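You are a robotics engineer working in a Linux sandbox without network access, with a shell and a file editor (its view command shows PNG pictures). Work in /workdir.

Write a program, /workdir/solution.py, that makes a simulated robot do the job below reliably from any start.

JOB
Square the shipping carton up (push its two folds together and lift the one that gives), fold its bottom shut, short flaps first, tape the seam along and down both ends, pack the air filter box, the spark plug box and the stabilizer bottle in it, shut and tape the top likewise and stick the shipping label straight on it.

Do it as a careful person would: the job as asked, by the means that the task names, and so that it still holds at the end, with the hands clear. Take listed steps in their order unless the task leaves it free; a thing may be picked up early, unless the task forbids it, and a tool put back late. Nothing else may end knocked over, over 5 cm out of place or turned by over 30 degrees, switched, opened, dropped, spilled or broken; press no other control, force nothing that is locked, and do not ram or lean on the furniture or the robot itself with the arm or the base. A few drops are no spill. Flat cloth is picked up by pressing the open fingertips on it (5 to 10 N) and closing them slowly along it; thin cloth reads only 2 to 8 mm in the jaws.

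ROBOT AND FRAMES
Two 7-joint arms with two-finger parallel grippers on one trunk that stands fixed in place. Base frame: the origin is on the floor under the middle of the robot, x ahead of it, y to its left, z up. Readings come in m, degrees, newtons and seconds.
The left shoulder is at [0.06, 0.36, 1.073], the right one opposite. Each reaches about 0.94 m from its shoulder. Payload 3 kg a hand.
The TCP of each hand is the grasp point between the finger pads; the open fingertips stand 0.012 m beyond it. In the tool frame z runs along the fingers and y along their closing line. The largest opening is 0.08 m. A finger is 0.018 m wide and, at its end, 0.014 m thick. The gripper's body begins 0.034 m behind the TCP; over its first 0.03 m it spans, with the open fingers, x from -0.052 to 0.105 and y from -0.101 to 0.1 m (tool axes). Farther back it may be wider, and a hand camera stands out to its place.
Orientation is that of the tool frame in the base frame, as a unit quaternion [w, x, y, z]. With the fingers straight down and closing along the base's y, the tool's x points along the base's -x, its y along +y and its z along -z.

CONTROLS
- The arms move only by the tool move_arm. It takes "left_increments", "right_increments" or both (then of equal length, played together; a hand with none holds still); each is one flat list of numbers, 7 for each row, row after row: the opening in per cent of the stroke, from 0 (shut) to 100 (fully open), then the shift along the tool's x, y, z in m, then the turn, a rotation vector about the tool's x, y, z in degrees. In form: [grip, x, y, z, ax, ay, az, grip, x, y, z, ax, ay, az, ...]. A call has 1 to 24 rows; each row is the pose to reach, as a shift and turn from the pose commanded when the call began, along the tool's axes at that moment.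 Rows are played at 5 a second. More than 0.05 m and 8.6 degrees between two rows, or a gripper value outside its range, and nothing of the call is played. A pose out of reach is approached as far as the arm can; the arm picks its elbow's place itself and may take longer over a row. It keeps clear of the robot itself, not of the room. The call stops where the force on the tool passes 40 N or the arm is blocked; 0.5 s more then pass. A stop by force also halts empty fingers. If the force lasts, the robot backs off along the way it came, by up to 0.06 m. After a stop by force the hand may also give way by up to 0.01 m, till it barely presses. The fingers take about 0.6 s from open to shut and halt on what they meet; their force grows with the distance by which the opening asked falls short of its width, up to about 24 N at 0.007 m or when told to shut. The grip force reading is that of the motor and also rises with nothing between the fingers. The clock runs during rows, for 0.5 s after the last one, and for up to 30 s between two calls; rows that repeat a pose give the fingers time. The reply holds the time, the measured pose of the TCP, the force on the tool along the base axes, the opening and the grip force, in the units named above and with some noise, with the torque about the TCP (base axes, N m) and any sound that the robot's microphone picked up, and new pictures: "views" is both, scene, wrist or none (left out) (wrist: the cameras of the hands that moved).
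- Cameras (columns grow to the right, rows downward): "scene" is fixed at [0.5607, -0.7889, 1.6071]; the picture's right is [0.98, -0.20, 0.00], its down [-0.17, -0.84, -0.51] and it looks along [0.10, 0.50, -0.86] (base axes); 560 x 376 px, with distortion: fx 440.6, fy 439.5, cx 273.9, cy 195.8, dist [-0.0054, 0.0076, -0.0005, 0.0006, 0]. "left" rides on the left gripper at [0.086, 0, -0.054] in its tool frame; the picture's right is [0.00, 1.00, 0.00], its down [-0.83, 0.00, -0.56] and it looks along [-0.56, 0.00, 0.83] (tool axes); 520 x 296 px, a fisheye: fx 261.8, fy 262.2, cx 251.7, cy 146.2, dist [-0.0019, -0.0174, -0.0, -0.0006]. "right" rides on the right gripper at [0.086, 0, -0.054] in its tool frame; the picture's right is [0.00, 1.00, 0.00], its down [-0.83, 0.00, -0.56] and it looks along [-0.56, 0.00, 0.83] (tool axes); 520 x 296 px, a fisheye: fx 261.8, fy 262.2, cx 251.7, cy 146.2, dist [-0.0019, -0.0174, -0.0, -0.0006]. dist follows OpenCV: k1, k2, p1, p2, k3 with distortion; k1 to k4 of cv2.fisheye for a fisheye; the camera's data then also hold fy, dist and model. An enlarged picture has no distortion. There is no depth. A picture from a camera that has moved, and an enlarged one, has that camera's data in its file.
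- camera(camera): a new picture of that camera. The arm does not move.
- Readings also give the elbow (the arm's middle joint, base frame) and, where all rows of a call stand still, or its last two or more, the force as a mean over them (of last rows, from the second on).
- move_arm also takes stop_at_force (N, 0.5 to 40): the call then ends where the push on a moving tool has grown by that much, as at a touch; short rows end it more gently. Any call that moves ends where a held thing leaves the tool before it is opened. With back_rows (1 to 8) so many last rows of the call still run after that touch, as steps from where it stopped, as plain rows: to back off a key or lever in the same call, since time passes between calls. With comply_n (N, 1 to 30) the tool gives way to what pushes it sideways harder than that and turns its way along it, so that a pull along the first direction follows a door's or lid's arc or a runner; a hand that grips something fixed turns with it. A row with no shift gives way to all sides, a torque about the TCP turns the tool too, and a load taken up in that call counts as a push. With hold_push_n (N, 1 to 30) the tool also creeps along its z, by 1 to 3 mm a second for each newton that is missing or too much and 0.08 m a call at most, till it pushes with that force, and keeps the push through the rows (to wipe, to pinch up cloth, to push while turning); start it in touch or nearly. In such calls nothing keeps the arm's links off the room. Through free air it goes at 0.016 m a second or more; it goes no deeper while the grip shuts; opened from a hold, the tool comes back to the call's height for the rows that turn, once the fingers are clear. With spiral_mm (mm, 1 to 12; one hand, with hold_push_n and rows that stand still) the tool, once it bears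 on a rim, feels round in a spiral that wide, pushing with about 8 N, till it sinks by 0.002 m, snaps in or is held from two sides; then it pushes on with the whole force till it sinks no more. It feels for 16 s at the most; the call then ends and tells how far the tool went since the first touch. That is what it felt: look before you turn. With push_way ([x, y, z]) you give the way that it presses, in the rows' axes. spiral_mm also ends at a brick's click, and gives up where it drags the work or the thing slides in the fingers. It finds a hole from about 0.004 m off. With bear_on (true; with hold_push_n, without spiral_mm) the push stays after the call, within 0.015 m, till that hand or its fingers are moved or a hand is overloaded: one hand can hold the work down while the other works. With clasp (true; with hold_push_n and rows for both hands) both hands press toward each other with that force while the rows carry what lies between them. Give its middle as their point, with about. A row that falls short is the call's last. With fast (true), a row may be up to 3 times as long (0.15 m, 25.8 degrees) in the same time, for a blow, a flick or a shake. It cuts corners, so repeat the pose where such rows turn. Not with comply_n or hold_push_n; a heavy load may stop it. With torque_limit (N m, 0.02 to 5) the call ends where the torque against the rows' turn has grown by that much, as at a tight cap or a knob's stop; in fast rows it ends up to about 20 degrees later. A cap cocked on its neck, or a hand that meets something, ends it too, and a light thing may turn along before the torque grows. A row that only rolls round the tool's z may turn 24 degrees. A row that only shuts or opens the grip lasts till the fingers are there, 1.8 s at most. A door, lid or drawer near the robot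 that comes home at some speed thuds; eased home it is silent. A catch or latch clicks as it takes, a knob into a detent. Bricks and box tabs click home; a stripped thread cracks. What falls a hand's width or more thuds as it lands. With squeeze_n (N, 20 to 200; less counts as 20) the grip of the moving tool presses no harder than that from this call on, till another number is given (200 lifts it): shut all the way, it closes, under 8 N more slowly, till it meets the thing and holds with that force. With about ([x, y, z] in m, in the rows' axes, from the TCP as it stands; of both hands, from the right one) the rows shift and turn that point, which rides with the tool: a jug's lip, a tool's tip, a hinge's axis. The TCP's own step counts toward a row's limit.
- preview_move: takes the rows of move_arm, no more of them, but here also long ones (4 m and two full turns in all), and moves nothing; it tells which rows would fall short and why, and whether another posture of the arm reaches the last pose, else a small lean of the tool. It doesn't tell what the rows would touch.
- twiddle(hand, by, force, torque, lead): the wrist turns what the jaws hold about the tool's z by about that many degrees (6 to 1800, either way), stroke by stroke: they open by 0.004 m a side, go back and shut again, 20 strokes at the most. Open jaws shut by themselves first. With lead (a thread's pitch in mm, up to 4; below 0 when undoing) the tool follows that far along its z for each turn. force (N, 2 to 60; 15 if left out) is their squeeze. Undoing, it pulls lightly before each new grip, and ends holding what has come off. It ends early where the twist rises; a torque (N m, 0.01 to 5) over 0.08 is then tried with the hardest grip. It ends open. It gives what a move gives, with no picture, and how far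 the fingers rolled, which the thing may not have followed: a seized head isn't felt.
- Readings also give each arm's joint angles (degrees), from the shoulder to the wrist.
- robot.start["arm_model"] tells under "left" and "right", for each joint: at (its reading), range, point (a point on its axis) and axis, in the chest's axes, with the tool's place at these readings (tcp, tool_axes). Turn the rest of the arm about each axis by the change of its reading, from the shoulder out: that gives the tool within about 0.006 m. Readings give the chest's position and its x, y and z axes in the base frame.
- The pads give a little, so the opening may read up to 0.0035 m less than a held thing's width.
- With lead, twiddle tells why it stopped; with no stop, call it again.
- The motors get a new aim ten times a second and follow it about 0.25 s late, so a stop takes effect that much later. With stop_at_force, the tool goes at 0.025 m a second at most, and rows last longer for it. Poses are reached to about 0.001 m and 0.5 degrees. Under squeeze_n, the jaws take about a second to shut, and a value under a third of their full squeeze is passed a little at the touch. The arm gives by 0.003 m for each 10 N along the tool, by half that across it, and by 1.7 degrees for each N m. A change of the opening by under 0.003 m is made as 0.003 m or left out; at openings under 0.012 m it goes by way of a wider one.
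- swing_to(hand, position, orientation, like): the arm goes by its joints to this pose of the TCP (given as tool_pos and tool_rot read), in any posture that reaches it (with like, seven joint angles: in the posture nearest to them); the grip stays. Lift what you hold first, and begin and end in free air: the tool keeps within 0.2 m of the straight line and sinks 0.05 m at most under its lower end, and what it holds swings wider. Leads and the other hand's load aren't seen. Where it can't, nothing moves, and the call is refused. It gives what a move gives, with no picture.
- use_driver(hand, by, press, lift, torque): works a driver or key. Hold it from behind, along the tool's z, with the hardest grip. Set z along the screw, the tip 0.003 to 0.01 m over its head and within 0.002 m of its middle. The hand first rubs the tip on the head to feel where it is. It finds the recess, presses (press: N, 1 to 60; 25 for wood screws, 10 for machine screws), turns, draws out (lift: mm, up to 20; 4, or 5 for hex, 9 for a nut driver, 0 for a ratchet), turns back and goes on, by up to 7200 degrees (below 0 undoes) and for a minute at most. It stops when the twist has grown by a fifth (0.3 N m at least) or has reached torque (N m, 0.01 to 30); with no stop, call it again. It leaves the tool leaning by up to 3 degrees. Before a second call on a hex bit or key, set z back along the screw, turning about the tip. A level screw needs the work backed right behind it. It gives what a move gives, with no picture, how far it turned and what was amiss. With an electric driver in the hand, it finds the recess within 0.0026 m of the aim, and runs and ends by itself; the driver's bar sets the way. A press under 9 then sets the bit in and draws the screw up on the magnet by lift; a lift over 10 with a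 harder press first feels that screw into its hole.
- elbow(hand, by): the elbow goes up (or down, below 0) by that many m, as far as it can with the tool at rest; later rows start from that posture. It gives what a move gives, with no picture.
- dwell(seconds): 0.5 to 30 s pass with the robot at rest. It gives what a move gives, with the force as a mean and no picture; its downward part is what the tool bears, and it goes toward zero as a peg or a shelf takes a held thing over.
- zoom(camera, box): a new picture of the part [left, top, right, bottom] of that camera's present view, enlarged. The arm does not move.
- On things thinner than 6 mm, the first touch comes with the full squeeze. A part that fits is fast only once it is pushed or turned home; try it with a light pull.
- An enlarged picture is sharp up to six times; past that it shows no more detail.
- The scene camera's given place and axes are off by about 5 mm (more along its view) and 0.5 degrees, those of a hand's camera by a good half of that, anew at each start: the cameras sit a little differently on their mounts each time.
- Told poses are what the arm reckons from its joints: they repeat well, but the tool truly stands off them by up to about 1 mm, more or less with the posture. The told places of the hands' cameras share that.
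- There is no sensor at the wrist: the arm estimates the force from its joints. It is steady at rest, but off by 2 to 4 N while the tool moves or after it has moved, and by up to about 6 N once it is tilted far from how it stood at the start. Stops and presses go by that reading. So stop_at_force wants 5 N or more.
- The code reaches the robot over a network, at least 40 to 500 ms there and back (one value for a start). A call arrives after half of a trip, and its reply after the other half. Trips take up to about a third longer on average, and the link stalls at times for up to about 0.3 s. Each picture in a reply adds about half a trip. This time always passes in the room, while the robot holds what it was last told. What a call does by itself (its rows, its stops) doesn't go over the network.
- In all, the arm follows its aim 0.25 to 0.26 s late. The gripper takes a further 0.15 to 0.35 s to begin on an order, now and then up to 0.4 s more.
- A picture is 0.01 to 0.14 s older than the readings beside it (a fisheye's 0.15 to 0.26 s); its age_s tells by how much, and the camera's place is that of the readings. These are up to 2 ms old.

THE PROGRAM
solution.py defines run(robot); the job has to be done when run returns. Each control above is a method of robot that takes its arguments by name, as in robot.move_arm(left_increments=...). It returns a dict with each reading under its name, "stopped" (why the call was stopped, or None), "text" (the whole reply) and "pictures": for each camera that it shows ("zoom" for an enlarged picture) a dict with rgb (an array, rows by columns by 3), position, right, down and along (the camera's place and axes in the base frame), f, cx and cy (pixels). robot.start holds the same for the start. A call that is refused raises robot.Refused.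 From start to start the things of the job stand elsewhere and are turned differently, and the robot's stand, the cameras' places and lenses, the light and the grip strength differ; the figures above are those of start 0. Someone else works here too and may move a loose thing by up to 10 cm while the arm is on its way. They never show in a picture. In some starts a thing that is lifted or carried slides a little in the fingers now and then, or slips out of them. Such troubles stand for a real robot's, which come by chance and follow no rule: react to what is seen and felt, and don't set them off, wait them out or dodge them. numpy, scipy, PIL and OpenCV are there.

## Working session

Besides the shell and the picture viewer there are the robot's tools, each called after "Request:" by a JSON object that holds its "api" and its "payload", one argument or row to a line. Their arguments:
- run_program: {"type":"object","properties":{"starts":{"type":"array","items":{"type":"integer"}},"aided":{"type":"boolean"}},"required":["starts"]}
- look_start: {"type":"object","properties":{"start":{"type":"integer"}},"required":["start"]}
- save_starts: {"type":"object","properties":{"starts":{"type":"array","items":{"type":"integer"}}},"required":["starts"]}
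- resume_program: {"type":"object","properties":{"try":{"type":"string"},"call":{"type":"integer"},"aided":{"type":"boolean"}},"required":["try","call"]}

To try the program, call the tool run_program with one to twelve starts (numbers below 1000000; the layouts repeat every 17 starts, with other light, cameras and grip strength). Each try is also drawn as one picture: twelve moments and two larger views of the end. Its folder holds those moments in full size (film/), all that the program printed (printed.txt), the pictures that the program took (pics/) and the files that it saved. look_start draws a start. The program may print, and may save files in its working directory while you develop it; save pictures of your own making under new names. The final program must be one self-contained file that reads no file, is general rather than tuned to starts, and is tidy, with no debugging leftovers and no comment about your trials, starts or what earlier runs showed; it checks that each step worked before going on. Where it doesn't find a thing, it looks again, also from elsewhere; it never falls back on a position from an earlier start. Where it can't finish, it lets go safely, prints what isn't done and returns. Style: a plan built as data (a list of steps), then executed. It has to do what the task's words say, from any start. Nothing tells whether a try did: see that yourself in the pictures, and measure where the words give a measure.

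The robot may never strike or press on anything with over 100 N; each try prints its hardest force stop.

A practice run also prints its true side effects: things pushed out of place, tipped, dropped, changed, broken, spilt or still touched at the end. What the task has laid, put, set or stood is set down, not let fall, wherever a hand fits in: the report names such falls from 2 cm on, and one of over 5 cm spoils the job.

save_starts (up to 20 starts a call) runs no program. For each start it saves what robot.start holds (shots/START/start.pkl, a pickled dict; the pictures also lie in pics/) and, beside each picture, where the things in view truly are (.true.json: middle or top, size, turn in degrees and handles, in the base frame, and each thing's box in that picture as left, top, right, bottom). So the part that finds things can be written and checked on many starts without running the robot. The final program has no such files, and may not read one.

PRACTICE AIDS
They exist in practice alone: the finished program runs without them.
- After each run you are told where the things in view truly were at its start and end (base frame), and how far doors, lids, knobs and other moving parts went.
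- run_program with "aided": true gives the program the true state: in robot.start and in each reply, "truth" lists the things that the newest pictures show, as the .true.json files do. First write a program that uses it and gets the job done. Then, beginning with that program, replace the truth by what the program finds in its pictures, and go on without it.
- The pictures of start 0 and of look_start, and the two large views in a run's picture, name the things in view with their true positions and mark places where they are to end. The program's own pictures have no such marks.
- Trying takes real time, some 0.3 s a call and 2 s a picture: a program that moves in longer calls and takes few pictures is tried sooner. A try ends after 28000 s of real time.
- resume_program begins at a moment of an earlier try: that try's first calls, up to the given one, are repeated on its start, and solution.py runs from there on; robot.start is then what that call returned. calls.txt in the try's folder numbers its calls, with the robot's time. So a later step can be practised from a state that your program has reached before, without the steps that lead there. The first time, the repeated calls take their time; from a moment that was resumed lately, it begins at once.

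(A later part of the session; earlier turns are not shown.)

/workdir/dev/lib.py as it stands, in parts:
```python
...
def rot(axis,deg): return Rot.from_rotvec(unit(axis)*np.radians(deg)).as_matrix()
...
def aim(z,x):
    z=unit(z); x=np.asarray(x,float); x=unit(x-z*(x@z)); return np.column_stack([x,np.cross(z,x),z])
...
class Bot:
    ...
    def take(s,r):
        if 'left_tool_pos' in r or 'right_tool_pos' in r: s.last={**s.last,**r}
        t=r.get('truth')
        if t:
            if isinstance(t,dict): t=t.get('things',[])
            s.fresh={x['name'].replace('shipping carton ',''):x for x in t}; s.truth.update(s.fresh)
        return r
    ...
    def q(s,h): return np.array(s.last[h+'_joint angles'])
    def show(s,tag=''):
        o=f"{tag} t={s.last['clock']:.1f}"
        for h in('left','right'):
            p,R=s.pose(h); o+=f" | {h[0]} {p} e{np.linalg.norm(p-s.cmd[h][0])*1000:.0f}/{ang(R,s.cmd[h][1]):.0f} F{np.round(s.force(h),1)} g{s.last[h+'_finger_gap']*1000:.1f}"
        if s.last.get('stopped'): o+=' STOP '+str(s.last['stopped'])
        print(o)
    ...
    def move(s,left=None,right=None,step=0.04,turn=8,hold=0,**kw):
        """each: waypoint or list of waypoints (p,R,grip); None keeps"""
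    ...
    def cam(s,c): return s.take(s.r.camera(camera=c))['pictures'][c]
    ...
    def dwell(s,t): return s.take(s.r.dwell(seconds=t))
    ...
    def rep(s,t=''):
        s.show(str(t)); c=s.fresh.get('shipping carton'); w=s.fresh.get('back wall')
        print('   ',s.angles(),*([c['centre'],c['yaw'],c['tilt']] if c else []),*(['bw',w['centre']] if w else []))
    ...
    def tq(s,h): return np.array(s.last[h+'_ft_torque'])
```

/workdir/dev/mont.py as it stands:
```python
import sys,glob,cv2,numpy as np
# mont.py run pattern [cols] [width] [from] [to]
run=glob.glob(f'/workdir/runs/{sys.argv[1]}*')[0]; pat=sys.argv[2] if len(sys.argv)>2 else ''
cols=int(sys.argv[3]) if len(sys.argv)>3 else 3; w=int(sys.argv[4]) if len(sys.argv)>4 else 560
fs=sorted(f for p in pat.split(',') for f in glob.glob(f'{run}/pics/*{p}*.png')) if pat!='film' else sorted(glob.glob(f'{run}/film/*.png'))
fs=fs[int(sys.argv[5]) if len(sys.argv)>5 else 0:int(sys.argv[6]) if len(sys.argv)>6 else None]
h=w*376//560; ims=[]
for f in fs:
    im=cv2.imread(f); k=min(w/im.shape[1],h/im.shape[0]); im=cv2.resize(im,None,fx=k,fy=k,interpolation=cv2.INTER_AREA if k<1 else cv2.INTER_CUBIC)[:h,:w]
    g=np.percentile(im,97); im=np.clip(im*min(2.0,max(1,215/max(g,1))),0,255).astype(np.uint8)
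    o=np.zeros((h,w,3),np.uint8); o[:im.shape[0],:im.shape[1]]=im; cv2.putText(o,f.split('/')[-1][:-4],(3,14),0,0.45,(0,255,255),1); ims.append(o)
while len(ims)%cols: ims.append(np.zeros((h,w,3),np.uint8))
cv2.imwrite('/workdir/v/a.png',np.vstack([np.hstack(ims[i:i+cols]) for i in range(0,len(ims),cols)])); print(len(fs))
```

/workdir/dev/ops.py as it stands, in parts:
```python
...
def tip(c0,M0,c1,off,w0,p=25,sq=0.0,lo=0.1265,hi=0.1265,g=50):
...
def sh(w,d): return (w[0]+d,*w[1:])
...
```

```bash
cd /workdir && ls runs/020_start14/film runs/020_start14/pics | tr '\n' ' ' && python3 dev/mont.py 020 scene,left,right 3 560
```

```text
runs/020_start14/film: 00_48s.png 01_50s.png 02_50s.png 03_57s.png 04_58s.png 05_58s.png 06_61s.png 07_61s.png 08_65s.png 09_68s.png 10_68s.png 11_68s.png  runs/020_start14/pics: 040_scene.json 040_scene.png 043_scene.json 043_scene.png 044_scene.json 044_scene.png 045_scene.json 045_scene.png 046_scene.json 046_scene.png 047_left.json 047_left.png 047_right.json 047_right.png 047_scene.json 047_scene.png 8
```

View /workdir/v/a.png

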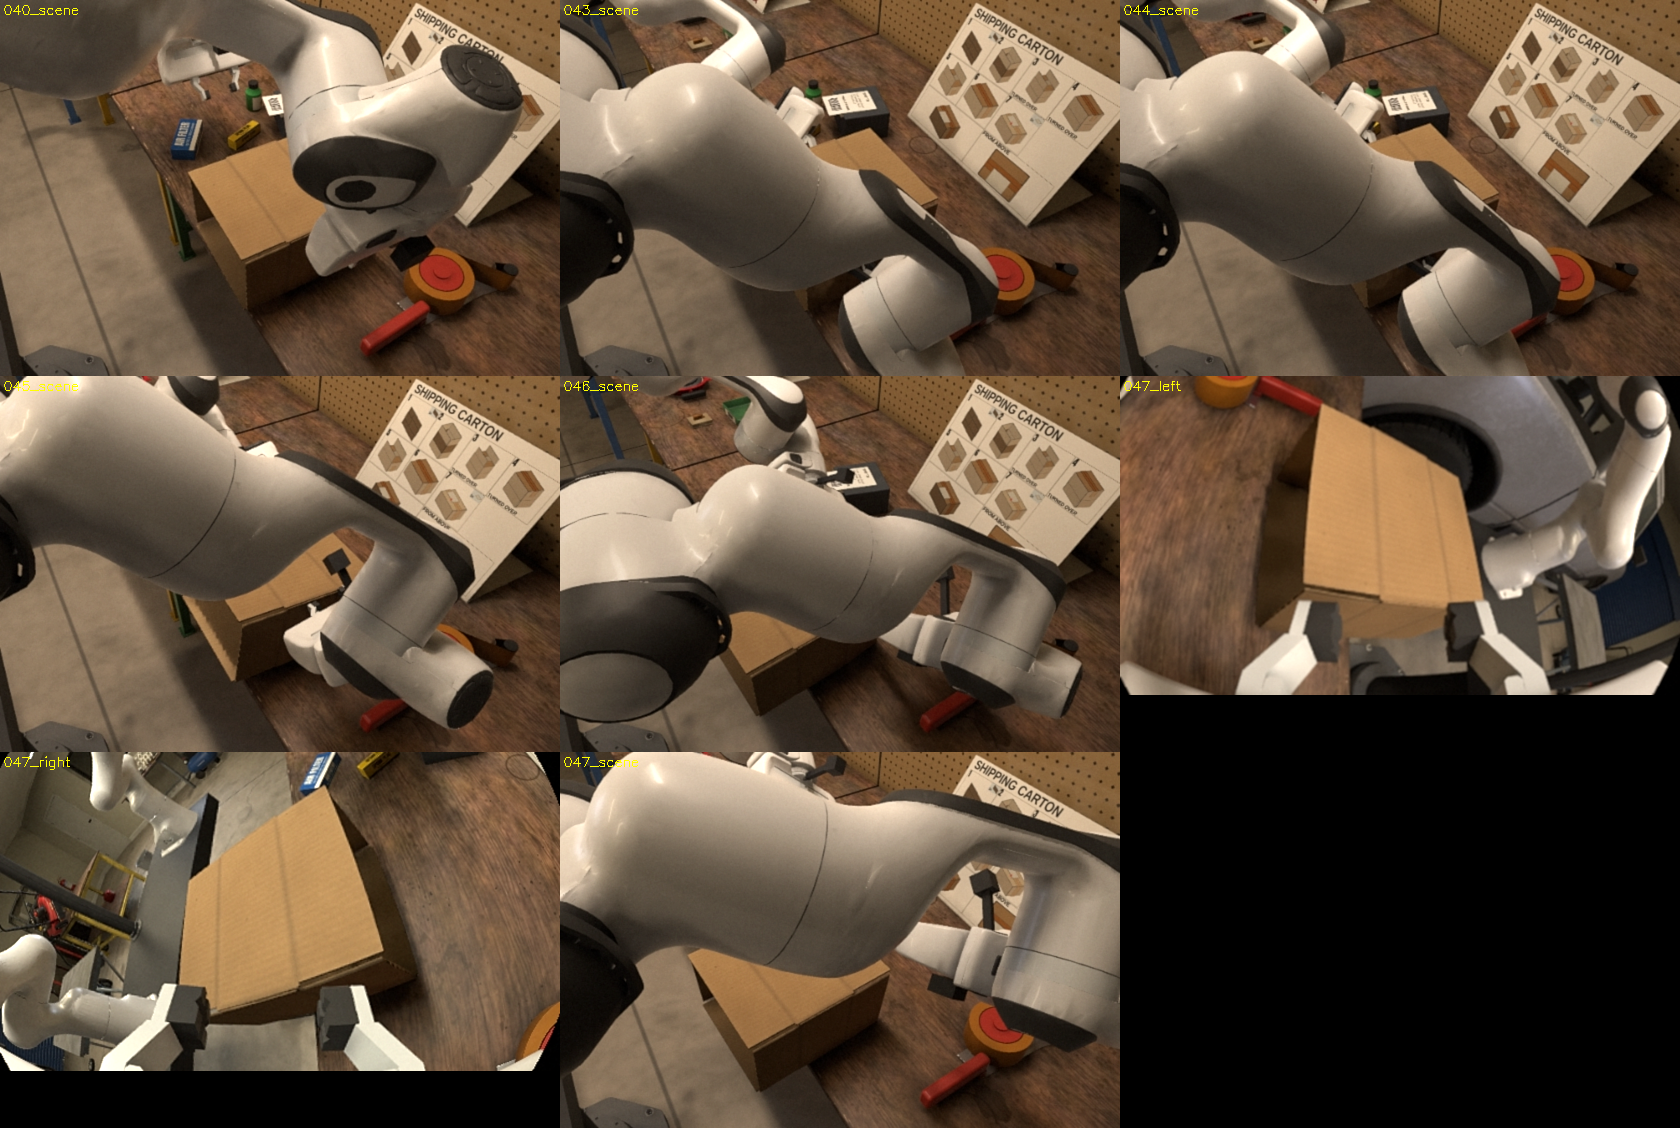

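```bash
cd /workdir && cat > solution.py <<'E'
import sys,time; sys.path.insert(0,'/workdir/dev')
from ops import *
def run(robot):
    b=Bot(robot); b.grip={'left':60,'right':60}
    a=rot(Z,-92)@X; n=np.cross(Z,a); c=np.array([0.655,-0.260,0.815]); M0=np.column_stack([a,Z,-n])
    b.move(left=([0.62,-0.02,1.03],aim([0,-1,-1],Z)),right=([0.64,-0.48,1.05],aim([0,1,-1],Z)))
    L,R,C=tip(c,M0,c,np.array([0,0.025,0]),-50,sq=0.005)
    b.move(left=[sh(L[0],-0.03*a+0.12*Z),sh(L[0],-0.02*a)],right=[sh(R[0],0.03*a+0.12*Z),sh(R[0],0.02*a)],hold=1); b.show('pre')
    b.move(left=L[0],right=R[0],step=0.006,hold=2,views='scene'); b.rep('clasp')
    for z in(0.02,0.05,0.08):
        b.move(left=sh(L[0],z*Z),right=sh(R[0],z*Z),step=0.006,hold=2,views='scene'); b.rep(z)
    b.dwell(3); b.cam('scene'); b.rep('dwell')
    for k in(2,3,4,6,8):
        d=(0.74+0.0783+0.08-C[k][0][2])*Z
        b.move(left=sh(L[k],d),right=sh(R[k],d),step=0.006,turn=2,hold=2,views='scene'); b.rep(k); print(b.tq('left'),b.tq('right'))
E
```

```text
(no output)
```

Request:
{"api": "resume_program", "payload": {
  "try": "017_start14",
  "call": 28,
  "aided": true
}}

```text
start 14: the program ran to its end; ended at 76 s after 13 calls; force stops 0; side effects: none; picture: runs/021_start14/film.png
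truly, at the start (base frame, m): shipping carton middle [0.665, -0.193, 0.742], turned -93.0 degrees; air filter box middle [0.626, 0.103, 0.756], turned 55.0 degrees; shipping carton inside top [0.62, -0.191, 0.818], turned -93.0 degrees; spark plug box middle [0.751, 0.049, 0.753], turned 20.0 degrees; stabilizer bottle middle [0.834, 0.151, 0.779], turned 73.0 degrees; shipping label middle [0.865, 0.033, 0.815], turned -108.0 degrees; shipping carton back bottom flap middle [0.568, -0.338, 0.751], turned to 0.0 degrees (shut 90.0, open 0.0); shipping carton front bottom flap middle [0.576, -0.189, 0.742], turned to 0.0 degrees (shut 90.0, open 0.0); shipping carton left bottom flap middle [0.581, -0.154, 0.748], turned to 0.0 degrees (shut 90.0, open 0.0); shipping carton back wall middle [0.657, -0.343, 0.751], turned to 178.0 degrees (shut 90.0, open 0.0); shipping carton right bottom flap middle [0.571, -0.374, 0.744], turned to -0.0 degrees (shut 90.0, open 0.0); shipping carton left wall middle [0.666, -0.158, 0.748], turned to 2.0 degrees (shut 90.0, open 0.0); shipping carton right wall middle [0.655, -0.378, 0.744], turned to 2.0 degrees (shut 90.0, open 0.0); shipping carton back top flap middle [0.746, -0.347, 0.751], turned to 0.0 degrees (shut 90.0, open 0.0); shipping carton front top flap middle [0.753, -0.198, 0.742], turned to 0.0 degrees (shut 90.0, open 0.0); shipping carton left top flap middle [0.751, -0.162, 0.748], turned to 0.0 degrees (shut 90.0, open 0.0)
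truly, at the end (base frame, m): shipping carton middle [0.65, -0.256, 0.742], turned -92.0 degrees; air filter box middle [0.626, 0.103, 0.756], turned 55.0 degrees; spark plug box middle [0.751, 0.049, 0.753], turned 20.0 degrees; stabilizer bottle middle [0.834, 0.151, 0.779], turned 73.0 degrees; shipping label middle [0.865, 0.033, 0.815], turned -108.0 degrees; shipping carton left wall middle [0.655, -0.148, 0.819], turned to 87.0 degrees (shut 90.0, open 0.0); shipping carton right wall middle [0.645, -0.372, 0.819], turned to 87.0 degrees (shut 90.0, open 0.0); shipping carton right top flap middle [0.73, -0.375, 0.818], turned to 0.0 degrees (shut 90.0, open 0.0); shipping carton left top flap middle [0.739, -0.152, 0.819], turned to -0.0 degrees (shut 90.0, open 0.0); shipping carton back wall middle [0.65, -0.264, 0.895], turned to 93.0 degrees (shut 90.0, open 0.0); shipping carton back top flap middle [0.738, -0.268, 0.895], turned to 0.2 degrees (shut 90.0, open 0.0); shipping carton left bottom flap middle [0.57, -0.145, 0.819], turned to -0.0 degrees (shut 90.0, open 0.0); shipping carton right bottom flap middle [0.56, -0.368, 0.818], turned to 0.0 degrees (shut 90.0, open 0.0); shipping carton back bottom flap middle [0.561, -0.26, 0.895], turned to 0.3 degrees (shut 90.0, open 0.0); shipping carton front top flap middle [0.739, -0.26, 0.742], turned to 0.8 degrees (shut 90.0, open 0.0); shipping carton front bottom flap middle [0.561, -0.253, 0.742], turned to 1.0 degrees (shut 90.0, open 0.0)
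truly, parts that move: shipping carton back bottom flap turns from 90 (shut) to 0 (open) degrees: 0 at the start, 0 to 0.3 on the way, 0.3 at the end; shipping carton front bottom flap turns from 90 (shut) to 0 (open) degrees: 0 at the start, 0 to 1 on the way, 1 at the end; shipping carton left bottom flap turns from 90 (shut) to 0 (open) degrees: 0 at the start, 0 to 0 on the way, -0 at the end; shipping carton back wall turns from 90 (shut) to 0 (open) degrees: 178 at the start, 89.6 to 178 on the way, 93 at the end; shipping carton right bottom flap turns from 90 (shut) to 0 (open) degrees: -0 at the start, -0 to -0 on the way, 0 at the end; shipping carton left wall turns from 90 (shut) to 0 (open) degrees: 2 at the start, 2 to 90.4 on the way, 87 at the end; shipping carton right wall turns from 90 (shut) to 0 (open) degrees: 2 at the start, 2 to 90.4 on the way, 87 at the end; shipping carton back top flap turns from 90 (shut) to 0 (open) degrees: 0 at the start, 0 to 0.2 on the way, 0.2 at the end
 g40.0
    bbf=0 btf=0 bw=90 fbf=0 ftf=0 lbf=0 ltf=0 lw=90 rbf=-0 rtf=-0 rw=90 bw [0.655, -0.26, 0.895]
0.02 t=58.5 | l [ 0.6634 -0.1318  0.8599] e6/0 F[ 1.4 11.1  0.3] g40.0 | r [ 0.6528 -0.3884  0.861 ] e5/0 F[ 0.5 -8.   1. ] g40.0
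    bbf=0 btf=0 bw=90 fbf=0 ftf=0 lbf=0 ltf=0 lw=90 rbf=-0 rtf=-0 rw=90 bw [0.655, -0.259, 0.915]
0.05 t=60.5 | l [ 0.6636 -0.1323  0.8902] e5/0 F[ 3.3 12.   1.9] g40.0 | r [ 0.6529 -0.3889  0.8912] e6/1 F[ 0.9 -6.9  1.5] g40.0
    bbf=0 btf=0 bw=90 fbf=0 ftf=0 lbf=0 ltf=0 lw=90 rbf=-0 rtf=-0 rw=90 bw [0.656, -0.26, 0.945]
0.08 t=62.5 | l [ 0.6635 -0.1322  0.9207] e5/0 F[ 1.4 10.6 -0.6] g40.0 | r [ 0.6532 -0.3889  0.9214] e6/1 F[ 0.9 -7.9  1.2] g40.0
    bbf=0 btf=0 bw=90 ftf=0 lbf=0 ltf=0 lw=90 rbf=-0 rtf=-0 rw=90 [0.656, -0.261, 0.821] -93.0 0 bw [0.656, -0.26, 0.975]
dwell t=66.1 | l [ 0.6635 -0.1322  0.9206] e5/0 F[ 1.4 10.6 -0.7] g40.0 | r [ 0.6532 -0.3889  0.9214] e6/1 F[ 0.9 -7.9  1.3] g40.0
    bbf=0 btf=0 bw=90 ftf=0 lbf=0 ltf=0 lw=90 rbf=-0 rtf=-0 rw=90 [0.656, -0.261, 0.821] -93.0 0 bw [0.656, -0.26, 0.975]
2 t=68.0 | l [ 0.664  -0.1367  0.9211] e0/0 F[2.5 7.  2.8] g39.8 | r [ 0.6564 -0.3843  0.9209] e1/0 F[ 0.3 -1.7  1.3] g40.0
    bbf=0 btf=0 bw=90 fbf=1 ftf=1 lbf=-0 ltf=-0 lw=90 rbf=0 rtf=0 rw=90 [0.653, -0.259, 0.742] -92.0 0 bw [0.653, -0.259, 0.896]
[-0.13  0.31 -0.24] [0.01 0.12 0.38]
3 t=69.8 | l [ 0.667  -0.1372  0.9206] e0/0 F[1.  3.3 1.2] g40.0 | r [ 0.659  -0.3833  0.9202] e1/0 F[ 1.  -0.5  3.1] g39.9
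    bbf=0 btf=0 bw=91 fbf=1 ftf=1 lbf=-0 ltf=-0 lw=89 rbf=0 rtf=0 rw=89 [0.65, -0.257, 0.742] -92.0 0 bw [0.65, -0.259, 0.895]
[-0.15  0.23 -0.06] [0.1  0.26 0.38]
4 t=71.6 | l [ 0.6696 -0.1377  0.9193] e1/0 F[ 0.7  3.4 -0.4] g40.0 | r [ 0.6616 -0.3844  0.9194] e1/0 F[ 1.6 -1.1  2.8] g40.0
    bbf=0 btf=0 bw=92 fbf=1 ftf=1 lbf=-0 ltf=-0 lw=88 rbf=0 rtf=0 rw=88 [0.65, -0.257, 0.742] -92.0 0 bw [0.65, -0.261, 0.895]
[-0.23  0.16 -0.05] [0.19 0.2  0.35]
6 t=74.0 | l [ 0.6738 -0.1371  0.9159] e1/0 F[0.9 2.1 0.2] g40.0 | r [ 0.6653 -0.3837  0.9155] e1/0 F[0.9 1.4 1.8] g40.0
    bbf=0 btf=0 bw=93 fbf=1 ftf=1 lbf=-0 ltf=-0 lw=87 rbf=0 rtf=0 rw=87 [0.65, -0.256, 0.742] -92.0 0 bw [0.65, -0.264, 0.895]
[-0.1   0.04  0.06] [0.01 0.11 0.25]
8 t=76.4 | l [ 0.6774 -0.1376  0.9116] e1/0 F[1.7 1.7 2.2] g40.0 | r [ 0.6695 -0.3841  0.9118] e0/0 F[0.6 1.  1.6] g40.0
    bbf=0 btf=0 bw=93 fbf=1 ftf=1 lbf=-0 ltf=-0 lw=87 rbf=0 rtf=0 rw=87 [0.65, -0.256, 0.742] -92.0 0 bw [0.65, -0.264, 0.895]
[0.07 0.25 0.04] [0.17 0.16 0.3 ]
```

```bash
cd /workdir && cat > solution.py <<'E'
import sys,time; sys.path.insert(0,'/workdir/dev')
from ops import *
def run(robot):
    b=Bot(robot); b.grip={'left':60,'right':60}
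    a=rot(Z,-92)@X; n=np.cross(Z,a); c=np.array([0.655,-0.260,0.815]); M0=np.column_stack([a,Z,-n])
    b.move(left=([0.62,-0.02,1.03],aim([0,-1,-1],Z)),right=([0.64,-0.48,1.05],aim([0,1,-1],Z)))
    L,R,C=tip(c,M0,c,np.array([0,0.025,0]),-50,sq=0.005)
    b.move(left=[sh(L[0],-0.03*a+0.12*Z),sh(L[0],-0.02*a)],right=[sh(R[0],0.03*a+0.12*Z),sh(R[0],0.02*a)],hold=1)
    b.move(left=L[0],right=R[0],step=0.006,hold=2); b.show('clasp')
    for z in(-0.003,-0.008,-0.015,0):
        b.move(left=sh(L[0],z*Z),right=sh(R[0],z*Z),step=0.002,hold=2); b.show(z)
    b.move(left=sh(L[0],0.035*Z),right=sh(R[0],0.035*Z),step=0.006,hold=2,views='scene'); b.rep('up')
    P=C[0][0]+0.06*Z
    for ph in(0.5,1,2,4,8):
        Q=rot(-a,ph); f=lambda w:(P+Q@(w[0]+0.035*Z-P),Q@w[1],w[2])
        b.move(left=f(L[0]),right=f(R[0]),turn=0.3,hold=2,views='scene'); b.rep(ph); print(b.q('left'),b.q('right'),[l for l in b.last['text'].split('\n') if ':' not in l or 'sound' in l])
E
```

```text
(no output)
```

Request:
{"api": "resume_program", "payload": {
  "try": "017_start14",
  "call": 28,
  "aided": true
}}

```text
start 14: the program ran to its end; ended at 77 s after 13 calls; force stops 0; side effects: pk carton right is still touched; pk carton left is still touched; picture: runs/022_start14/film.png
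truly, at the start (base frame, m): shipping carton middle [0.665, -0.193, 0.742], turned -93.0 degrees; air filter box middle [0.626, 0.103, 0.756], turned 55.0 degrees; shipping carton inside top [0.62, -0.191, 0.818], turned -93.0 degrees; spark plug box middle [0.751, 0.049, 0.753], turned 20.0 degrees; stabilizer bottle middle [0.834, 0.151, 0.779], turned 73.0 degrees; shipping label middle [0.865, 0.033, 0.815], turned -108.0 degrees; shipping carton back bottom flap middle [0.568, -0.338, 0.751], turned to 0.0 degrees (shut 90.0, open 0.0); shipping carton front bottom flap middle [0.576, -0.189, 0.742], turned to 0.0 degrees (shut 90.0, open 0.0); shipping carton left bottom flap middle [0.581, -0.154, 0.748], turned to 0.0 degrees (shut 90.0, open 0.0); shipping carton back wall middle [0.657, -0.343, 0.751], turned to 178.0 degrees (shut 90.0, open 0.0); shipping carton right bottom flap middle [0.571, -0.374, 0.744], turned to -0.0 degrees (shut 90.0, open 0.0); shipping carton left wall middle [0.666, -0.158, 0.748], turned to 2.0 degrees (shut 90.0, open 0.0); shipping carton right wall middle [0.655, -0.378, 0.744], turned to 2.0 degrees (shut 90.0, open 0.0); shipping carton back top flap middle [0.746, -0.347, 0.751], turned to 0.0 degrees (shut 90.0, open 0.0); shipping carton front top flap middle [0.753, -0.198, 0.742], turned to 0.0 degrees (shut 90.0, open 0.0); shipping carton left top flap middle [0.751, -0.162, 0.748], turned to 0.0 degrees (shut 90.0, open 0.0)
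truly, at the end (base frame, m): shipping carton middle [0.658, -0.268, 0.765], turned -95.0 degrees; air filter box middle [0.626, 0.103, 0.756], turned 55.0 degrees; spark plug box middle [0.751, 0.049, 0.753], turned 20.0 degrees; stabilizer bottle middle [0.834, 0.151, 0.779], turned 73.0 degrees; shipping label middle [0.865, 0.033, 0.815], turned -108.0 degrees; shipping carton left wall middle [0.669, -0.154, 0.864], turned to 106.1 degrees (shut 90.0, open 0.0); shipping carton right wall middle [0.649, -0.371, 0.819], turned to 106.1 degrees (shut 90.0, open 0.0); shipping carton left bottom flap middle [0.585, -0.146, 0.864], turned to 0.0 degrees (shut 90.0, open 0.0); shipping carton left top flap middle [0.754, -0.162, 0.864], turned to 0.0 degrees (shut 90.0, open 0.0); shipping carton right top flap middle [0.733, -0.379, 0.818], turned to 0.0 degrees (shut 90.0, open 0.0); shipping carton right bottom flap middle [0.564, -0.364, 0.818], turned to -0.0 degrees (shut 90.0, open 0.0); shipping carton back wall middle [0.659, -0.258, 0.918], turned to 73.9 degrees (shut 90.0, open 0.0); shipping carton back bottom flap middle [0.571, -0.249, 0.918], turned to 0.1 degrees (shut 90.0, open 0.0); shipping carton back top flap middle [0.748, -0.266, 0.918], turned to 0.1 degrees (shut 90.0, open 0.0); shipping carton front top flap middle [0.747, -0.276, 0.766], turned to 1.2 degrees (shut 90.0, open 0.0); shipping carton front bottom flap middle [0.57, -0.259, 0.765], turned to 0.1 degrees (shut 90.0, open 0.0)
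truly, parts that move: shipping carton back bottom flap turns from 90 (shut) to 0 (open) degrees: 0 at the start, 0 to 0.1 on the way, 0.1 at the end; shipping carton front bottom flap turns from 90 (shut) to 0 (open) degrees: 0 at the start, 0 to 0.1 on the way, 0.1 at the end; shipping carton left bottom flap turns from 90 (shut) to 0 (open) degrees: 0 at the start, 0 to 0 on the way, 0 at the end; shipping carton back wall turns from 90 (shut) to 0 (open) degrees: 178 at the start, 73.9 to 178 on the way, 73.9 at the end; shipping carton right bottom flap turns from 90 (shut) to 0 (open) degrees: -0 at the start, -0 to -0 on the way, -0 at the end; shipping carton left wall turns from 90 (shut) to 0 (open) degrees: 2 at the start, 2 to 106.1 on the way, 106.1 at the end; shipping carton right wall turns from 90 (shut) to 0 (open) degrees: 2 at the start, 2 to 106.1 on the way, 106.1 at the end; shipping carton back top flap turns from 90 (shut) to 0 (open) degrees: 0 at the start, 0 to 0.1 on the way, 0.1 at the end
clasp t=56.8 | l [ 0.6635 -0.1318  0.8413] e5/0 F[ 2.5 11.2  2.4] g40.0 | r [ 0.6532 -0.3885  0.8414] e5/0 F[ 0.8 -8.7  2.1] g40.0
-0.003 t=58.1 | l [ 0.6635 -0.132   0.841 ] e6/0 F[ 1.6 11.6  8.1] g39.9 | r [ 0.6535 -0.3887  0.8413] e6/0 F[ 1.7 -8.6  8.1] g40.0
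-0.008 t=59.7 | l [ 0.6632 -0.1317  0.8364] e6/0 F[ 0.5 12.4  7.7] g39.8 | r [ 0.6533 -0.3885  0.8362] e6/0 F[-1.7 -9.3  8.7] g40.0
-0.015 t=61.5 | l [ 0.663  -0.1325  0.8299] e6/0 F[ 2.1 13.6  7.2] g39.8 | r [ 0.6536 -0.3893  0.8291] e7/0 F[-0.8 -9.4  9.2] g40.0
0 t=64.0 | l [ 0.663  -0.1322  0.8402] e5/0 F[ 3.1 12.1  0.5] g39.8 | r [ 0.6534 -0.3889  0.8413] e6/0 F[ 1.1 -8.7  1.7] g40.0
up t=66.2 | l [ 0.6627 -0.1321  0.8757] e5/0 F[ 2.9 11.4 -1.3] g39.8 | r [ 0.6534 -0.3891  0.8763] e6/0 F[ 0.8 -8.3  0.4] g40.0
    bbf=0 btf=0 bw=90 fbf=0 ftf=0 lbf=0 ltf=0 lw=90 rbf=-0 rtf=-0 rw=90 bw [0.657, -0.26, 0.942]
0.5 t=67.6 | l [ 0.6629 -0.1321  0.8758] e5/0 F[ 2.6 11.8 -1.3] g39.9 | r [ 0.6533 -0.389   0.8763] e6/0 F[ 1.1 -8.2  0.6] g40.0
    bbf=0 btf=0 bw=90 fbf=0 ftf=0 lbf=0 ltf=0 lw=90 rbf=-0 rtf=-0 rw=90 bw [0.658, -0.26, 0.942]
[ -9.9  71.9  64.6  87.8  88.4   7.7 -31. ] [-22.   33.8   2.  114.9  82.3  74.8 -20.1] []
1 t=69.1 | l [ 0.6627 -0.132   0.8758] e5/0 F[ 2.5 12.3 -1.1] g39.9 | r [ 0.6531 -0.3889  0.8766] e6/1 F[ 1.  -8.4  0.6] g40.0
    bbf=0 btf=0 bw=90 fbf=0 ftf=0 lbf=0 ltf=0 lw=90 rbf=-0 rtf=-0 rw=90 bw [0.658, -0.26, 0.942]
[-10.   72.   64.7  87.9  88.7   7.6 -31. ] [-21.7  33.5   1.9 115.2  82.3  74.2 -19.4] []
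2 t=71.0 | l [ 0.6635 -0.1321  0.8757] e5/0 F[ 2.  12.4 -0.7] g39.9 | r [ 0.6532 -0.3889  0.8761] e6/0 F[ 1.3 -8.2  1.8] g40.0
    bbf=0 btf=0 bw=90 fbf=0 ftf=0 lbf=0 ltf=0 lw=90 rbf=-0 rtf=-0 rw=90 bw [0.66, -0.26, 0.942]
[ -9.5  71.4  64.1  87.7  87.7   7.5 -28.3] [-21.7  33.7   1.8 114.8  81.8  74.5 -18.3] []
4 t=73.4 | l [ 0.6635 -0.1317  0.8761] e6/0 F[ 2.6 11.2 -0.5] g40.0 | r [ 0.6532 -0.3885  0.8757] e5/1 F[ 0.9 -8.8  1.7] g40.0
    bbf=0 btf=0 bw=90 fbf=0 ftf=0 lbf=0 ltf=0 lw=90 rbf=-0 rtf=-0 rw=90 bw [0.662, -0.26, 0.942]
[ -8.9  70.   62.7  88.3  85.    8.5 -22.3] [-21.5  33.7   1.7 114.7  81.3  74.2 -16.1] []
8 t=77.2 | l [ 0.6621 -0.1354  0.8757] e2/0 F[2.2 5.4 0.1] g40.0 | r [ 0.6532 -0.3847  0.8762] e2/0 F[ 0.  -2.5  2.2] g40.0
    bbf=0 btf=0 bw=74 ftf=1 lbf=0 ltf=0 lw=106 rbf=-0 rtf=0 rw=106 [0.658, -0.268, 0.765] -95.0 12 bw [0.659, -0.258, 0.918]
[ -7.5  68.4  60.7  88.4  82.5   9.5 -14.2] [-20.6  33.5   1.4 114.1  79.5  73.9 -11.3] []
```

```bash
cd /workdir && cat runs/022_start14/calls.txt | tail -14 | head -9 | tr '\n' ';' && cat > solution.py <<'E'
import sys,time; sys.path.insert(0,'/workdir/dev')
from ops import *
def run(robot):
    b=Bot(robot); b.grip={'left':50,'right':50}
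    a=rot(Z,-92)@X; n=np.cross(Z,a); c=np.array([0.655,-0.260,0.815]); M0=np.column_stack([a,Z,-n])
    L,R,C=tip(c,M0,c,np.array([0,0.025,0]),-50,sq=0.005)
    L0,R0=sh(L[0],0.035*Z),sh(R[0],0.035*Z); b.cmd={'left':L0[:2],'right':R0[:2]}
    for x in(0.02,0.05,0):
        b.move(left=sh(L0,x*n),right=sh(R0,x*n),step=0.006,hold=2,views='scene'); b.rep(x)
    P=C[0][0]+0.06*Z
    for ph in(-4,-8,-12,0,3,4,5,6,7,8):
        Q=rot(-a,ph); f=lambda w:(P+Q@(w[0]-P),Q@w[1],w[2])
        b.move(left=f(L0),right=f(R0),turn=1,hold=1,views='scene'); b.rep(ph)
E
```

```text
28 50.3 s move_arm;29 52.0 s move_arm;30 55.0 s move_arm;31 56.8 s move_arm;32 58.1 s move_arm;33 59.7 s move_arm;34 61.5 s move_arm;35 64.0 s move_arm;36 66.2 s move_arm;
```

Request:
{"api": "resume_program", "payload": {
  "try": "022_start14",
  "call": 36,
  "aided": true
}}

```text
start 14: the program ran to its end; ended at 87 s after 13 calls; force stops 0; side effects: pk carton right is still touched; pk carton left is still touched; picture: runs/023_start14/film.png
truly, at the start (base frame, m): shipping carton middle [0.665, -0.193, 0.742], turned -93.0 degrees; air filter box middle [0.626, 0.103, 0.756], turned 55.0 degrees; shipping carton inside top [0.62, -0.191, 0.818], turned -93.0 degrees; spark plug box middle [0.751, 0.049, 0.753], turned 20.0 degrees; stabilizer bottle middle [0.834, 0.151, 0.779], turned 73.0 degrees; shipping label middle [0.865, 0.033, 0.815], turned -108.0 degrees; shipping carton back bottom flap middle [0.568, -0.338, 0.751], turned to 0.0 degrees (shut 90.0, open 0.0); shipping carton front bottom flap middle [0.576, -0.189, 0.742], turned to 0.0 degrees (shut 90.0, open 0.0); shipping carton left bottom flap middle [0.581, -0.154, 0.748], turned to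 0.0 degrees (shut 90.0, open 0.0); shipping carton back wall middle [0.657, -0.343, 0.751], turned to 178.0 degrees (shut 90.0, open 0.0); shipping carton right bottom flap middle [0.571, -0.374, 0.744], turned to -0.0 degrees (shut 90.0, open 0.0); shipping carton left wall middle [0.666, -0.158, 0.748], turned to 2.0 degrees (shut 90.0, open 0.0); shipping carton right wall middle [0.655, -0.378, 0.744], turned to 2.0 degrees (shut 90.0, open 0.0); shipping carton back top flap middle [0.746, -0.347, 0.751], turned to 0.0 degrees (shut 90.0, open 0.0); shipping carton front top flap middle [0.753, -0.198, 0.742], turned to 0.0 degrees (shut 90.0, open 0.0); shipping carton left top flap middle [0.751, -0.162, 0.748], turned to 0.0 degrees (shut 90.0, open 0.0)
truly, at the end (base frame, m): shipping carton middle [0.665, -0.243, 0.765], turned -84.0 degrees; air filter box middle [0.626, 0.103, 0.756], turned 55.0 degrees; shipping carton inside top [0.619, -0.231, 0.84], turned -84.0 degrees; spark plug box middle [0.751, 0.049, 0.753], turned 20.0 degrees; stabilizer bottle middle [0.834, 0.151, 0.779], turned 73.0 degrees; shipping label middle [0.865, 0.033, 0.815], turned -108.0 degrees; shipping carton right wall middle [0.677, -0.362, 0.863], turned to 69.4 degrees (shut 90.0, open 0.0); shipping carton left wall middle [0.655, -0.144, 0.818], turned to 69.4 degrees (shut 90.0, open 0.0); shipping carton right bottom flap middle [0.592, -0.371, 0.863], turned to -0.0 degrees (shut 90.0, open 0.0); shipping carton left top flap middle [0.74, -0.136, 0.818], turned to 0.0 degrees (shut 90.0, open 0.0); shipping carton left bottom flap middle [0.571, -0.153, 0.818], turned to 0.0 degrees (shut 90.0, open 0.0); shipping carton right top flap middle [0.761, -0.354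, 0.863], turned to -0.0 degrees (shut 90.0, open 0.0); shipping carton back wall middle [0.667, -0.264, 0.916], turned to 110.6 degrees (shut 90.0, open 0.0); shipping carton back bottom flap middle [0.579, -0.273, 0.916], turned to 0.1 degrees (shut 90.0, open 0.0); shipping carton back top flap middle [0.755, -0.255, 0.916], turned to 0.1 degrees (shut 90.0, open 0.0); shipping carton front top flap middle [0.753, -0.234, 0.765], turned to 1.2 degrees (shut 90.0, open 0.0)
truly, parts that move: shipping carton back bottom flap turns from 90 (shut) to 0 (open) degrees: 0 at the start, 0 to 0.1 on the way, 0.1 at the end; shipping carton front bottom flap turns from 90 (shut) to 0 (open) degrees: 0 at the start, 0 to 0.1 on the way, 0.1 at the end; shipping carton left bottom flap turns from 90 (shut) to 0 (open) degrees: 0 at the start, 0 to 0 on the way, 0 at the end; shipping carton back wall turns from 90 (shut) to 0 (open) degrees: 178 at the start, 89.5 to 178 on the way, 110.6 at the end; shipping carton right bottom flap turns from 90 (shut) to 0 (open) degrees: -0 at the start, -0 to -0 on the way, -0 at the end; shipping carton left wall turns from 90 (shut) to 0 (open) degrees: 2 at the start, 2 to 90.5 on the way, 69.4 at the end; shipping carton right wall turns from 90 (shut) to 0 (open) degrees: 2 at the start, 2 to 90.5 on the way, 69.4 at the end; shipping carton back top flap turns from 90 (shut) to 0 (open) degrees: 0 at the start, 0 to 0.1 on the way, 0.1 at the end
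2, 0.942]
0 t=72.8 | l [ 0.6633 -0.1323  0.8761] e5/0 F[ 2.3 12.1 -0.7] g39.8 | r [ 0.6532 -0.3893  0.8764] e6/0 F[ 1.4 -8.3  1.6] g40.0
    bbf=0 btf=0 bw=90 fbf=0 ftf=0 lbf=0 ltf=0 lw=90 rbf=-0 rtf=-0 rw=90 bw [0.657, -0.26, 0.942]
-4 t=74.4 | l [ 0.6643 -0.1319  0.8756] e6/0 F[ 1.1 12.   0.1] g39.9 | r [ 0.6532 -0.3887  0.8769] e5/0 F[ 1.  -8.4  1.5] g40.0
    bbf=0 btf=0 bw=90 fbf=0 ftf=0 lbf=0 ltf=0 lw=90 rbf=-0 rtf=-0 rw=90 bw [0.653, -0.259, 0.942]
-8 t=76.0 | l [ 0.6633 -0.132   0.876 ] e5/0 F[ 2.2 11.6 -0.1] g39.9 | r [ 0.654  -0.3887  0.8764] e6/1 F[ 0.3 -8.6  1.2] g40.0
    bbf=0 btf=0 bw=90 fbf=0 ftf=0 lbf=0 ltf=0 lw=90 rbf=-0 rtf=-0 rw=90 bw [0.649, -0.26, 0.941]
-12 t=77.6 | l [ 0.6634 -0.1319  0.8765] e5/0 F[ 1.8 11.8  0. ] g39.9 | r [ 0.6536 -0.3886  0.8767] e5/1 F[ 0.6 -8.2  2.6] g40.0
    bbf=0 btf=0 bw=90 fbf=0 ftf=0 lbf=0 ltf=0 lw=90 rbf=-0 rtf=-0 rw=90 bw [0.644, -0.26, 0.941]
0 t=80.8 | l [ 0.6631 -0.1322  0.8758] e5/0 F[ 2.2 11.2 -0.4] g39.9 | r [ 0.6529 -0.3893  0.877 ] e6/1 F[ 1.7 -8.   2.3] g40.0
    bbf=0 btf=0 bw=90 fbf=0 ftf=0 lbf=0 ltf=0 lw=90 rbf=-0 rtf=-0 rw=90 bw [0.657, -0.26, 0.942]
3 t=82.2 | l [ 0.6627 -0.1322  0.8754] e5/0 F[ 2.3 10.9  0.9] g40.0 | r [ 0.6527 -0.3892  0.8765] e6/1 F[ 1.2 -6.5  2.2] g40.0
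    bbf=0 btf=0 bw=90 fbf=0 ftf=0 lbf=0 ltf=0 lw=90 rbf=-0 rtf=-0 rw=90 bw [0.66, -0.26, 0.942]
4 t=83.3 | l [ 0.6632 -0.1319  0.8757] e5/0 F[ 1.4 12.6  0.3] g40.0 | r [ 0.653  -0.3887  0.8762] e5/0 F[ 1.4 -8.5  1.8] g40.0
    bbf=0 btf=0 bw=90 fbf=0 ftf=0 lbf=0 ltf=0 lw=90 rbf=-0 rtf=-0 rw=90 bw [0.662, -0.26, 0.942]
5 t=84.3 | l [ 0.6614 -0.1365  0.8759] e1/0 F[0.8 4.1 1.3] g40.0 | r [ 0.6537 -0.3839  0.8764] e1/0 F[ 1.4 -1.4  2.1] g40.0
    bbf=0 btf=0 bw=111 fbf=0 ftf=1 lbf=0 ltf=0 lw=69 rbf=-0 rtf=-0 rw=69 bw [0.669, -0.263, 0.918]
6 t=85.3 | l [ 0.6613 -0.136   0.8762] e1/0 F[1.1 4.2 2.2] g40.0 | r [ 0.6527 -0.3836  0.8761] e0/0 F[ 1. -1.  2.] g40.0
    bbf=0 btf=0 bw=111 fbf=0 ftf=1 lbf=0 ltf=0 lw=69 rbf=-0 rtf=-0 rw=69 bw [0.668, -0.263, 0.917]
7 t=86.4 | l [ 0.6609 -0.1361  0.876 ] e1/0 F[1.7 4.3 1.7] g40.0 | r [ 0.6535 -0.3839  0.8758] e1/0 F[ 1.7 -0.7  2.1] g40.0
    bbf=0 btf=0 bw=110 fbf=0 ftf=1 lbf=0 ltf=0 lw=70 rbf=-0 rtf=-0 rw=70 bw [0.668, -0.264, 0.917]
8 t=87.4 | l [ 0.6613 -0.1364  0.8761] e0/0 F[1.1 4.4 0.7] g40.0 | r [ 0.653 -0.384  0.876] e1/0 F[ 1.2 -0.7  2.1] g40.0
    bbf=0 btf=0 bw=111 fbf=0 ftf=1 lbf=0 ltf=0 lw=69 rbf=-0 rtf=-0 rw=69 [0.665, -0.243, 0.765] -84.0 12 bw [0.667, -0.264, 0.916]
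```

```bash
cd /workdir && cat > solution.py <<'E'
import sys,time; sys.path.insert(0,'/workdir/dev')
from ops import *
def run(robot):
    b=Bot(robot); b.grip={'left':60,'right':60}
    a=rot(Z,-92)@X; n=np.cross(Z,a); c=np.array([0.655,-0.260,0.815]); M0=np.column_stack([a,Z,-n])
    b.move(left=([0.62,-0.02,1.03],aim([0,-1,-1],Z)),right=([0.64,-0.48,1.05],aim([0,1,-1],Z)))
    L,R,C=tip(c,M0,c,np.array([0,0.0,0]),-30,sq=0.004,g=70)
    b.move(left=[sh(L[0],-0.03*a+0.12*Z),sh(L[0],-0.02*a)],right=[sh(R[0],0.03*a+0.12*Z),sh(R[0],0.02*a)],hold=1)
    b.move(left=L[0],right=R[0],step=0.006,hold=2); b.show('clasp')
    b.move(left=sh(L[0],0.075*Z),right=sh(R[0],0.075*Z),step=0.01,hold=2,views='scene'); b.rep('up')
    P=C[0][0]+0.075*Z; last=0
    for ph in(4,8,16,30,45,60,75,90):
        def f(w,ph): Q=rot(-a,ph); return (P+Q@(w[0]+0.075*Z-P),Q@w[1],w[2])
        A=np.arange(last+2,ph+1.9,2); last=ph
        b.move(left=[f(L[0],x) for x in A],right=[f(R[0],x) for x in A],hold=1,views='scene'); b.rep(ph)
        if abs(b.last['right_tool_pos'][1]-b.cmd['right'][0][1])<0.0015: break
E
```

```text
(no output)
```

Request:
{"api": "resume_program", "payload": {
  "try": "017_start14",
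  "call": 28,
  "aided": true
}}

```text
start 14: the program ran to its end; ended at 75 s after 12 calls; force stops 0; side effects: pk carton right is still touched; pk carton left is still touched; picture: runs/024_start14/film.png
truly, at the start (base frame, m): shipping carton middle [0.665, -0.193, 0.742], turned -93.0 degrees; air filter box middle [0.626, 0.103, 0.756], turned 55.0 degrees; shipping carton inside top [0.62, -0.191, 0.818], turned -93.0 degrees; spark plug box middle [0.751, 0.049, 0.753], turned 20.0 degrees; stabilizer bottle middle [0.834, 0.151, 0.779], turned 73.0 degrees; shipping label middle [0.865, 0.033, 0.815], turned -108.0 degrees; shipping carton back bottom flap middle [0.568, -0.338, 0.751], turned to 0.0 degrees (shut 90.0, open 0.0); shipping carton front bottom flap middle [0.576, -0.189, 0.742], turned to 0.0 degrees (shut 90.0, open 0.0); shipping carton left bottom flap middle [0.581, -0.154, 0.748], turned to 0.0 degrees (shut 90.0, open 0.0); shipping carton back wall middle [0.657, -0.343, 0.751], turned to 178.0 degrees (shut 90.0, open 0.0); shipping carton right bottom flap middle [0.571, -0.374, 0.744], turned to -0.0 degrees (shut 90.0, open 0.0); shipping carton left wall middle [0.666, -0.158, 0.748], turned to 2.0 degrees (shut 90.0, open 0.0); shipping carton right wall middle [0.655, -0.378, 0.744], turned to 2.0 degrees (shut 90.0, open 0.0); shipping carton back top flap middle [0.746, -0.347, 0.751], turned to 0.0 degrees (shut 90.0, open 0.0); shipping carton front top flap middle [0.753, -0.198, 0.742], turned to 0.0 degrees (shut 90.0, open 0.0); shipping carton left top flap middle [0.751, -0.162, 0.748], turned to 0.0 degrees (shut 90.0, open 0.0)
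truly, at the end (base frame, m): shipping carton middle [0.642, -0.252, 0.742], turned -93.0 degrees; air filter box middle [0.626, 0.103, 0.756], turned 55.0 degrees; spark plug box middle [0.751, 0.049, 0.753], turned 20.0 degrees; stabilizer bottle middle [0.834, 0.151, 0.779], turned 73.0 degrees; shipping label middle [0.865, 0.033, 0.815], turned -108.0 degrees; shipping carton left wall middle [0.647, -0.144, 0.819], turned to 86.5 degrees (shut 90.0, open 0.0); shipping carton right wall middle [0.637, -0.368, 0.818], turned to 86.5 degrees (shut 90.0, open 0.0); shipping carton left top flap middle [0.732, -0.148, 0.819], turned to 0.0 degrees (shut 90.0, open 0.0); shipping carton right top flap middle [0.721, -0.372, 0.818], turned to -0.0 degrees (shut 90.0, open 0.0); shipping carton left bottom flap middle [0.562, -0.141, 0.819], turned to 0.0 degrees (shut 90.0, open 0.0); shipping carton right bottom flap middle [0.552, -0.364, 0.818], turned to -0.0 degrees (shut 90.0, open 0.0); shipping carton back wall middle [0.642, -0.261, 0.895], turned to 93.5 degrees (shut 90.0, open 0.0); shipping carton back top flap middle [0.73, -0.265, 0.895], turned to 0.1 degrees (shut 90.0, open 0.0); shipping carton back bottom flap middle [0.553, -0.257, 0.895], turned to 0.1 degrees (shut 90.0, open 0.0); shipping carton front top flap middle [0.731, -0.256, 0.742], turned to 0.8 degrees (shut 90.0, open 0.0); shipping carton front bottom flap middle [0.553, -0.248, 0.742], turned to 0.1 degrees (shut 90.0, open 0.0)
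truly, parts that move: shipping carton back bottom flap turns from 90 (shut) to 0 (open) degrees: 0 at the start, 0 to 0.1 on the way, 0.1 at the end; shipping carton front bottom flap turns from 90 (shut) to 0 (open) degrees: 0 at the start, 0 to 0.1 on the way, 0.1 at the end; shipping carton left bottom flap turns from 90 (shut) to 0 (open) degrees: 0 at the start, 0 to 0 on the way, 0 at the end; shipping carton back wall turns from 90 (shut) to 0 (open) degrees: 178 at the start, 92 to 178 on the way, 93.5 at the end; shipping carton right bottom flap turns from 90 (shut) to 0 (open) degrees: -0 at the start, -0 to -0 on the way, -0 at the end; shipping carton left wall turns from 90 (shut) to 0 (open) degrees: 2 at the start, 2 to 88 on the way, 86.5 at the end; shipping carton right wall turns from 90 (shut) to 0 (open) degrees: 2 at the start, 2 to 88 on the way, 86.5 at the end; shipping carton back top flap turns from 90 (shut) to 0 (open) degrees: 0 at the start, 0 to 0.1 on the way, 0.1 at the end
clasp t=56.3 | l [ 0.6624 -0.1321  0.8159] e4/0 F[1.4 9.4 1.5] g55.9 | r [ 0.6528 -0.3889  0.8157] e5/0 F[ 1.4 -7.8  0.9] g55.9
up t=58.9 | l [ 0.6616 -0.132   0.89  ] e4/1 F[ 1.6 10.   1.4] g55.9 | r [ 0.6521 -0.3881  0.8906] e4/0 F[ 0.5 -6.1  0.8] g55.9
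    bbf=0 btf=0 bw=92 fbf=0 ftf=0 lbf=0 ltf=0 lw=88 rbf=-0 rtf=-0 rw=88 [0.651, -0.255, 0.743] -92.0 0 bw [0.651, -0.26, 0.896]
4 t=60.1 | l [ 0.6623 -0.1321  0.8902] e4/0 F[ 2.7 10.   2.2] g55.9 | r [ 0.6521 -0.388   0.8906] e4/1 F[ 0.8 -5.7  0.7] g55.9
    bbf=0 btf=0 bw=92 fbf=0 ftf=0 lbf=0 ltf=0 lw=88 rbf=-0 rtf=-0 rw=88 [0.651, -0.255, 0.742] -92.0 0 bw [0.651, -0.26, 0.896]
8 t=61.3 | l [ 0.6615 -0.1323  0.8909] e4/0 F[ 0.9 10.   0.3] g55.9 | r [ 0.6516 -0.3883  0.8903] e4/0 F[ 0.8 -6.5  1.7] g55.9
    bbf=0 btf=0 bw=92 fbf=0 ftf=0 lbf=0 ltf=0 lw=88 rbf=-0 rtf=-0 rw=88 [0.651, -0.255, 0.742] -92.0 0 bw [0.651, -0.26, 0.895]
16 t=62.9 | l [ 0.6616 -0.1318  0.8906] e4/0 F[2.2 8.8 1.8] g55.9 | r [ 0.6519 -0.388   0.8903] e4/0 F[ 0.7 -7.3  2.2] g55.9
    bbf=0 btf=0 bw=92 fbf=0 ftf=0 lbf=0 ltf=0 lw=88 rbf=-0 rtf=-0 rw=88 [0.651, -0.255, 0.742] -92.0 0 bw [0.651, -0.26, 0.895]
30 t=65.1 | l [ 0.6607 -0.1323  0.8901] e4/0 F[2.9 9.4 0.1] g55.9 | r [ 0.6513 -0.3889  0.8911] e5/0 F[ 0.7 -5.8  3.4] g56.1
    bbf=0 btf=0 bw=92 fbf=0 ftf=0 lbf=0 ltf=0 lw=88 rbf=-0 rtf=-0 rw=88 [0.65, -0.254, 0.742] -92.0 0 bw [0.65, -0.26, 0.896]
45 t=67.5 | l [ 0.6609 -0.1325  0.8901] e4/0 F[ 3.2 10.3  1.9] g55.9 | r [ 0.6504 -0.3884  0.8899] e4/1 F[ 0.  -5.6  1.2] g55.9
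    bbf=0 btf=0 bw=93 fbf=0 ftf=1 lbf=0 ltf=0 lw=87 rbf=-0 rtf=-0 rw=87 [0.648, -0.252, 0.742] -93.0 0 bw [0.647, -0.26, 0.895]
60 t=69.9 | l [ 0.6602 -0.1324  0.8902] e4/1 F[ 2.2 10.   2. ] g55.9 | r [ 0.6497 -0.3884  0.8905] e4/1 F[ 0.5 -6.7  1.6] g55.9
    bbf=0 btf=0 bw=93 ftf=1 lbf=0 ltf=0 lw=87 rbf=-0 rtf=-0 rw=87 [0.648, -0.252, 0.742] -93.0 0 bw [0.648, -0.26, 0.895]
75 t=72.3 | l [ 0.6592 -0.1322  0.8912] e4/0 F[0.3 9.2 2.3] g55.9 | r [ 0.6494 -0.3883  0.8905] e4/1 F[ 0.3 -7.9  1.8] g56.1
    bbf=0 btf=0 bw=94 fbf=0 ftf=1 lbf=0 ltf=0 lw=86 rbf=-0 rtf=-0 rw=86 bw [0.647, -0.261, 0.896]
90 t=74.7 | l [ 0.6595 -0.1322  0.8926] e5/1 F[1.7 9.  2.9] g55.9 | r [ 0.6487 -0.3877  0.893 ] e4/1 F[ 1.3 -8.5  5.4] g55.6
    bbf=0 btf=0 bw=94 fbf=0 ftf=1 lbf=0 ltf=0 lw=86 rbf=-0 rtf=-0 rw=86 bw [0.642, -0.261, 0.895]
```

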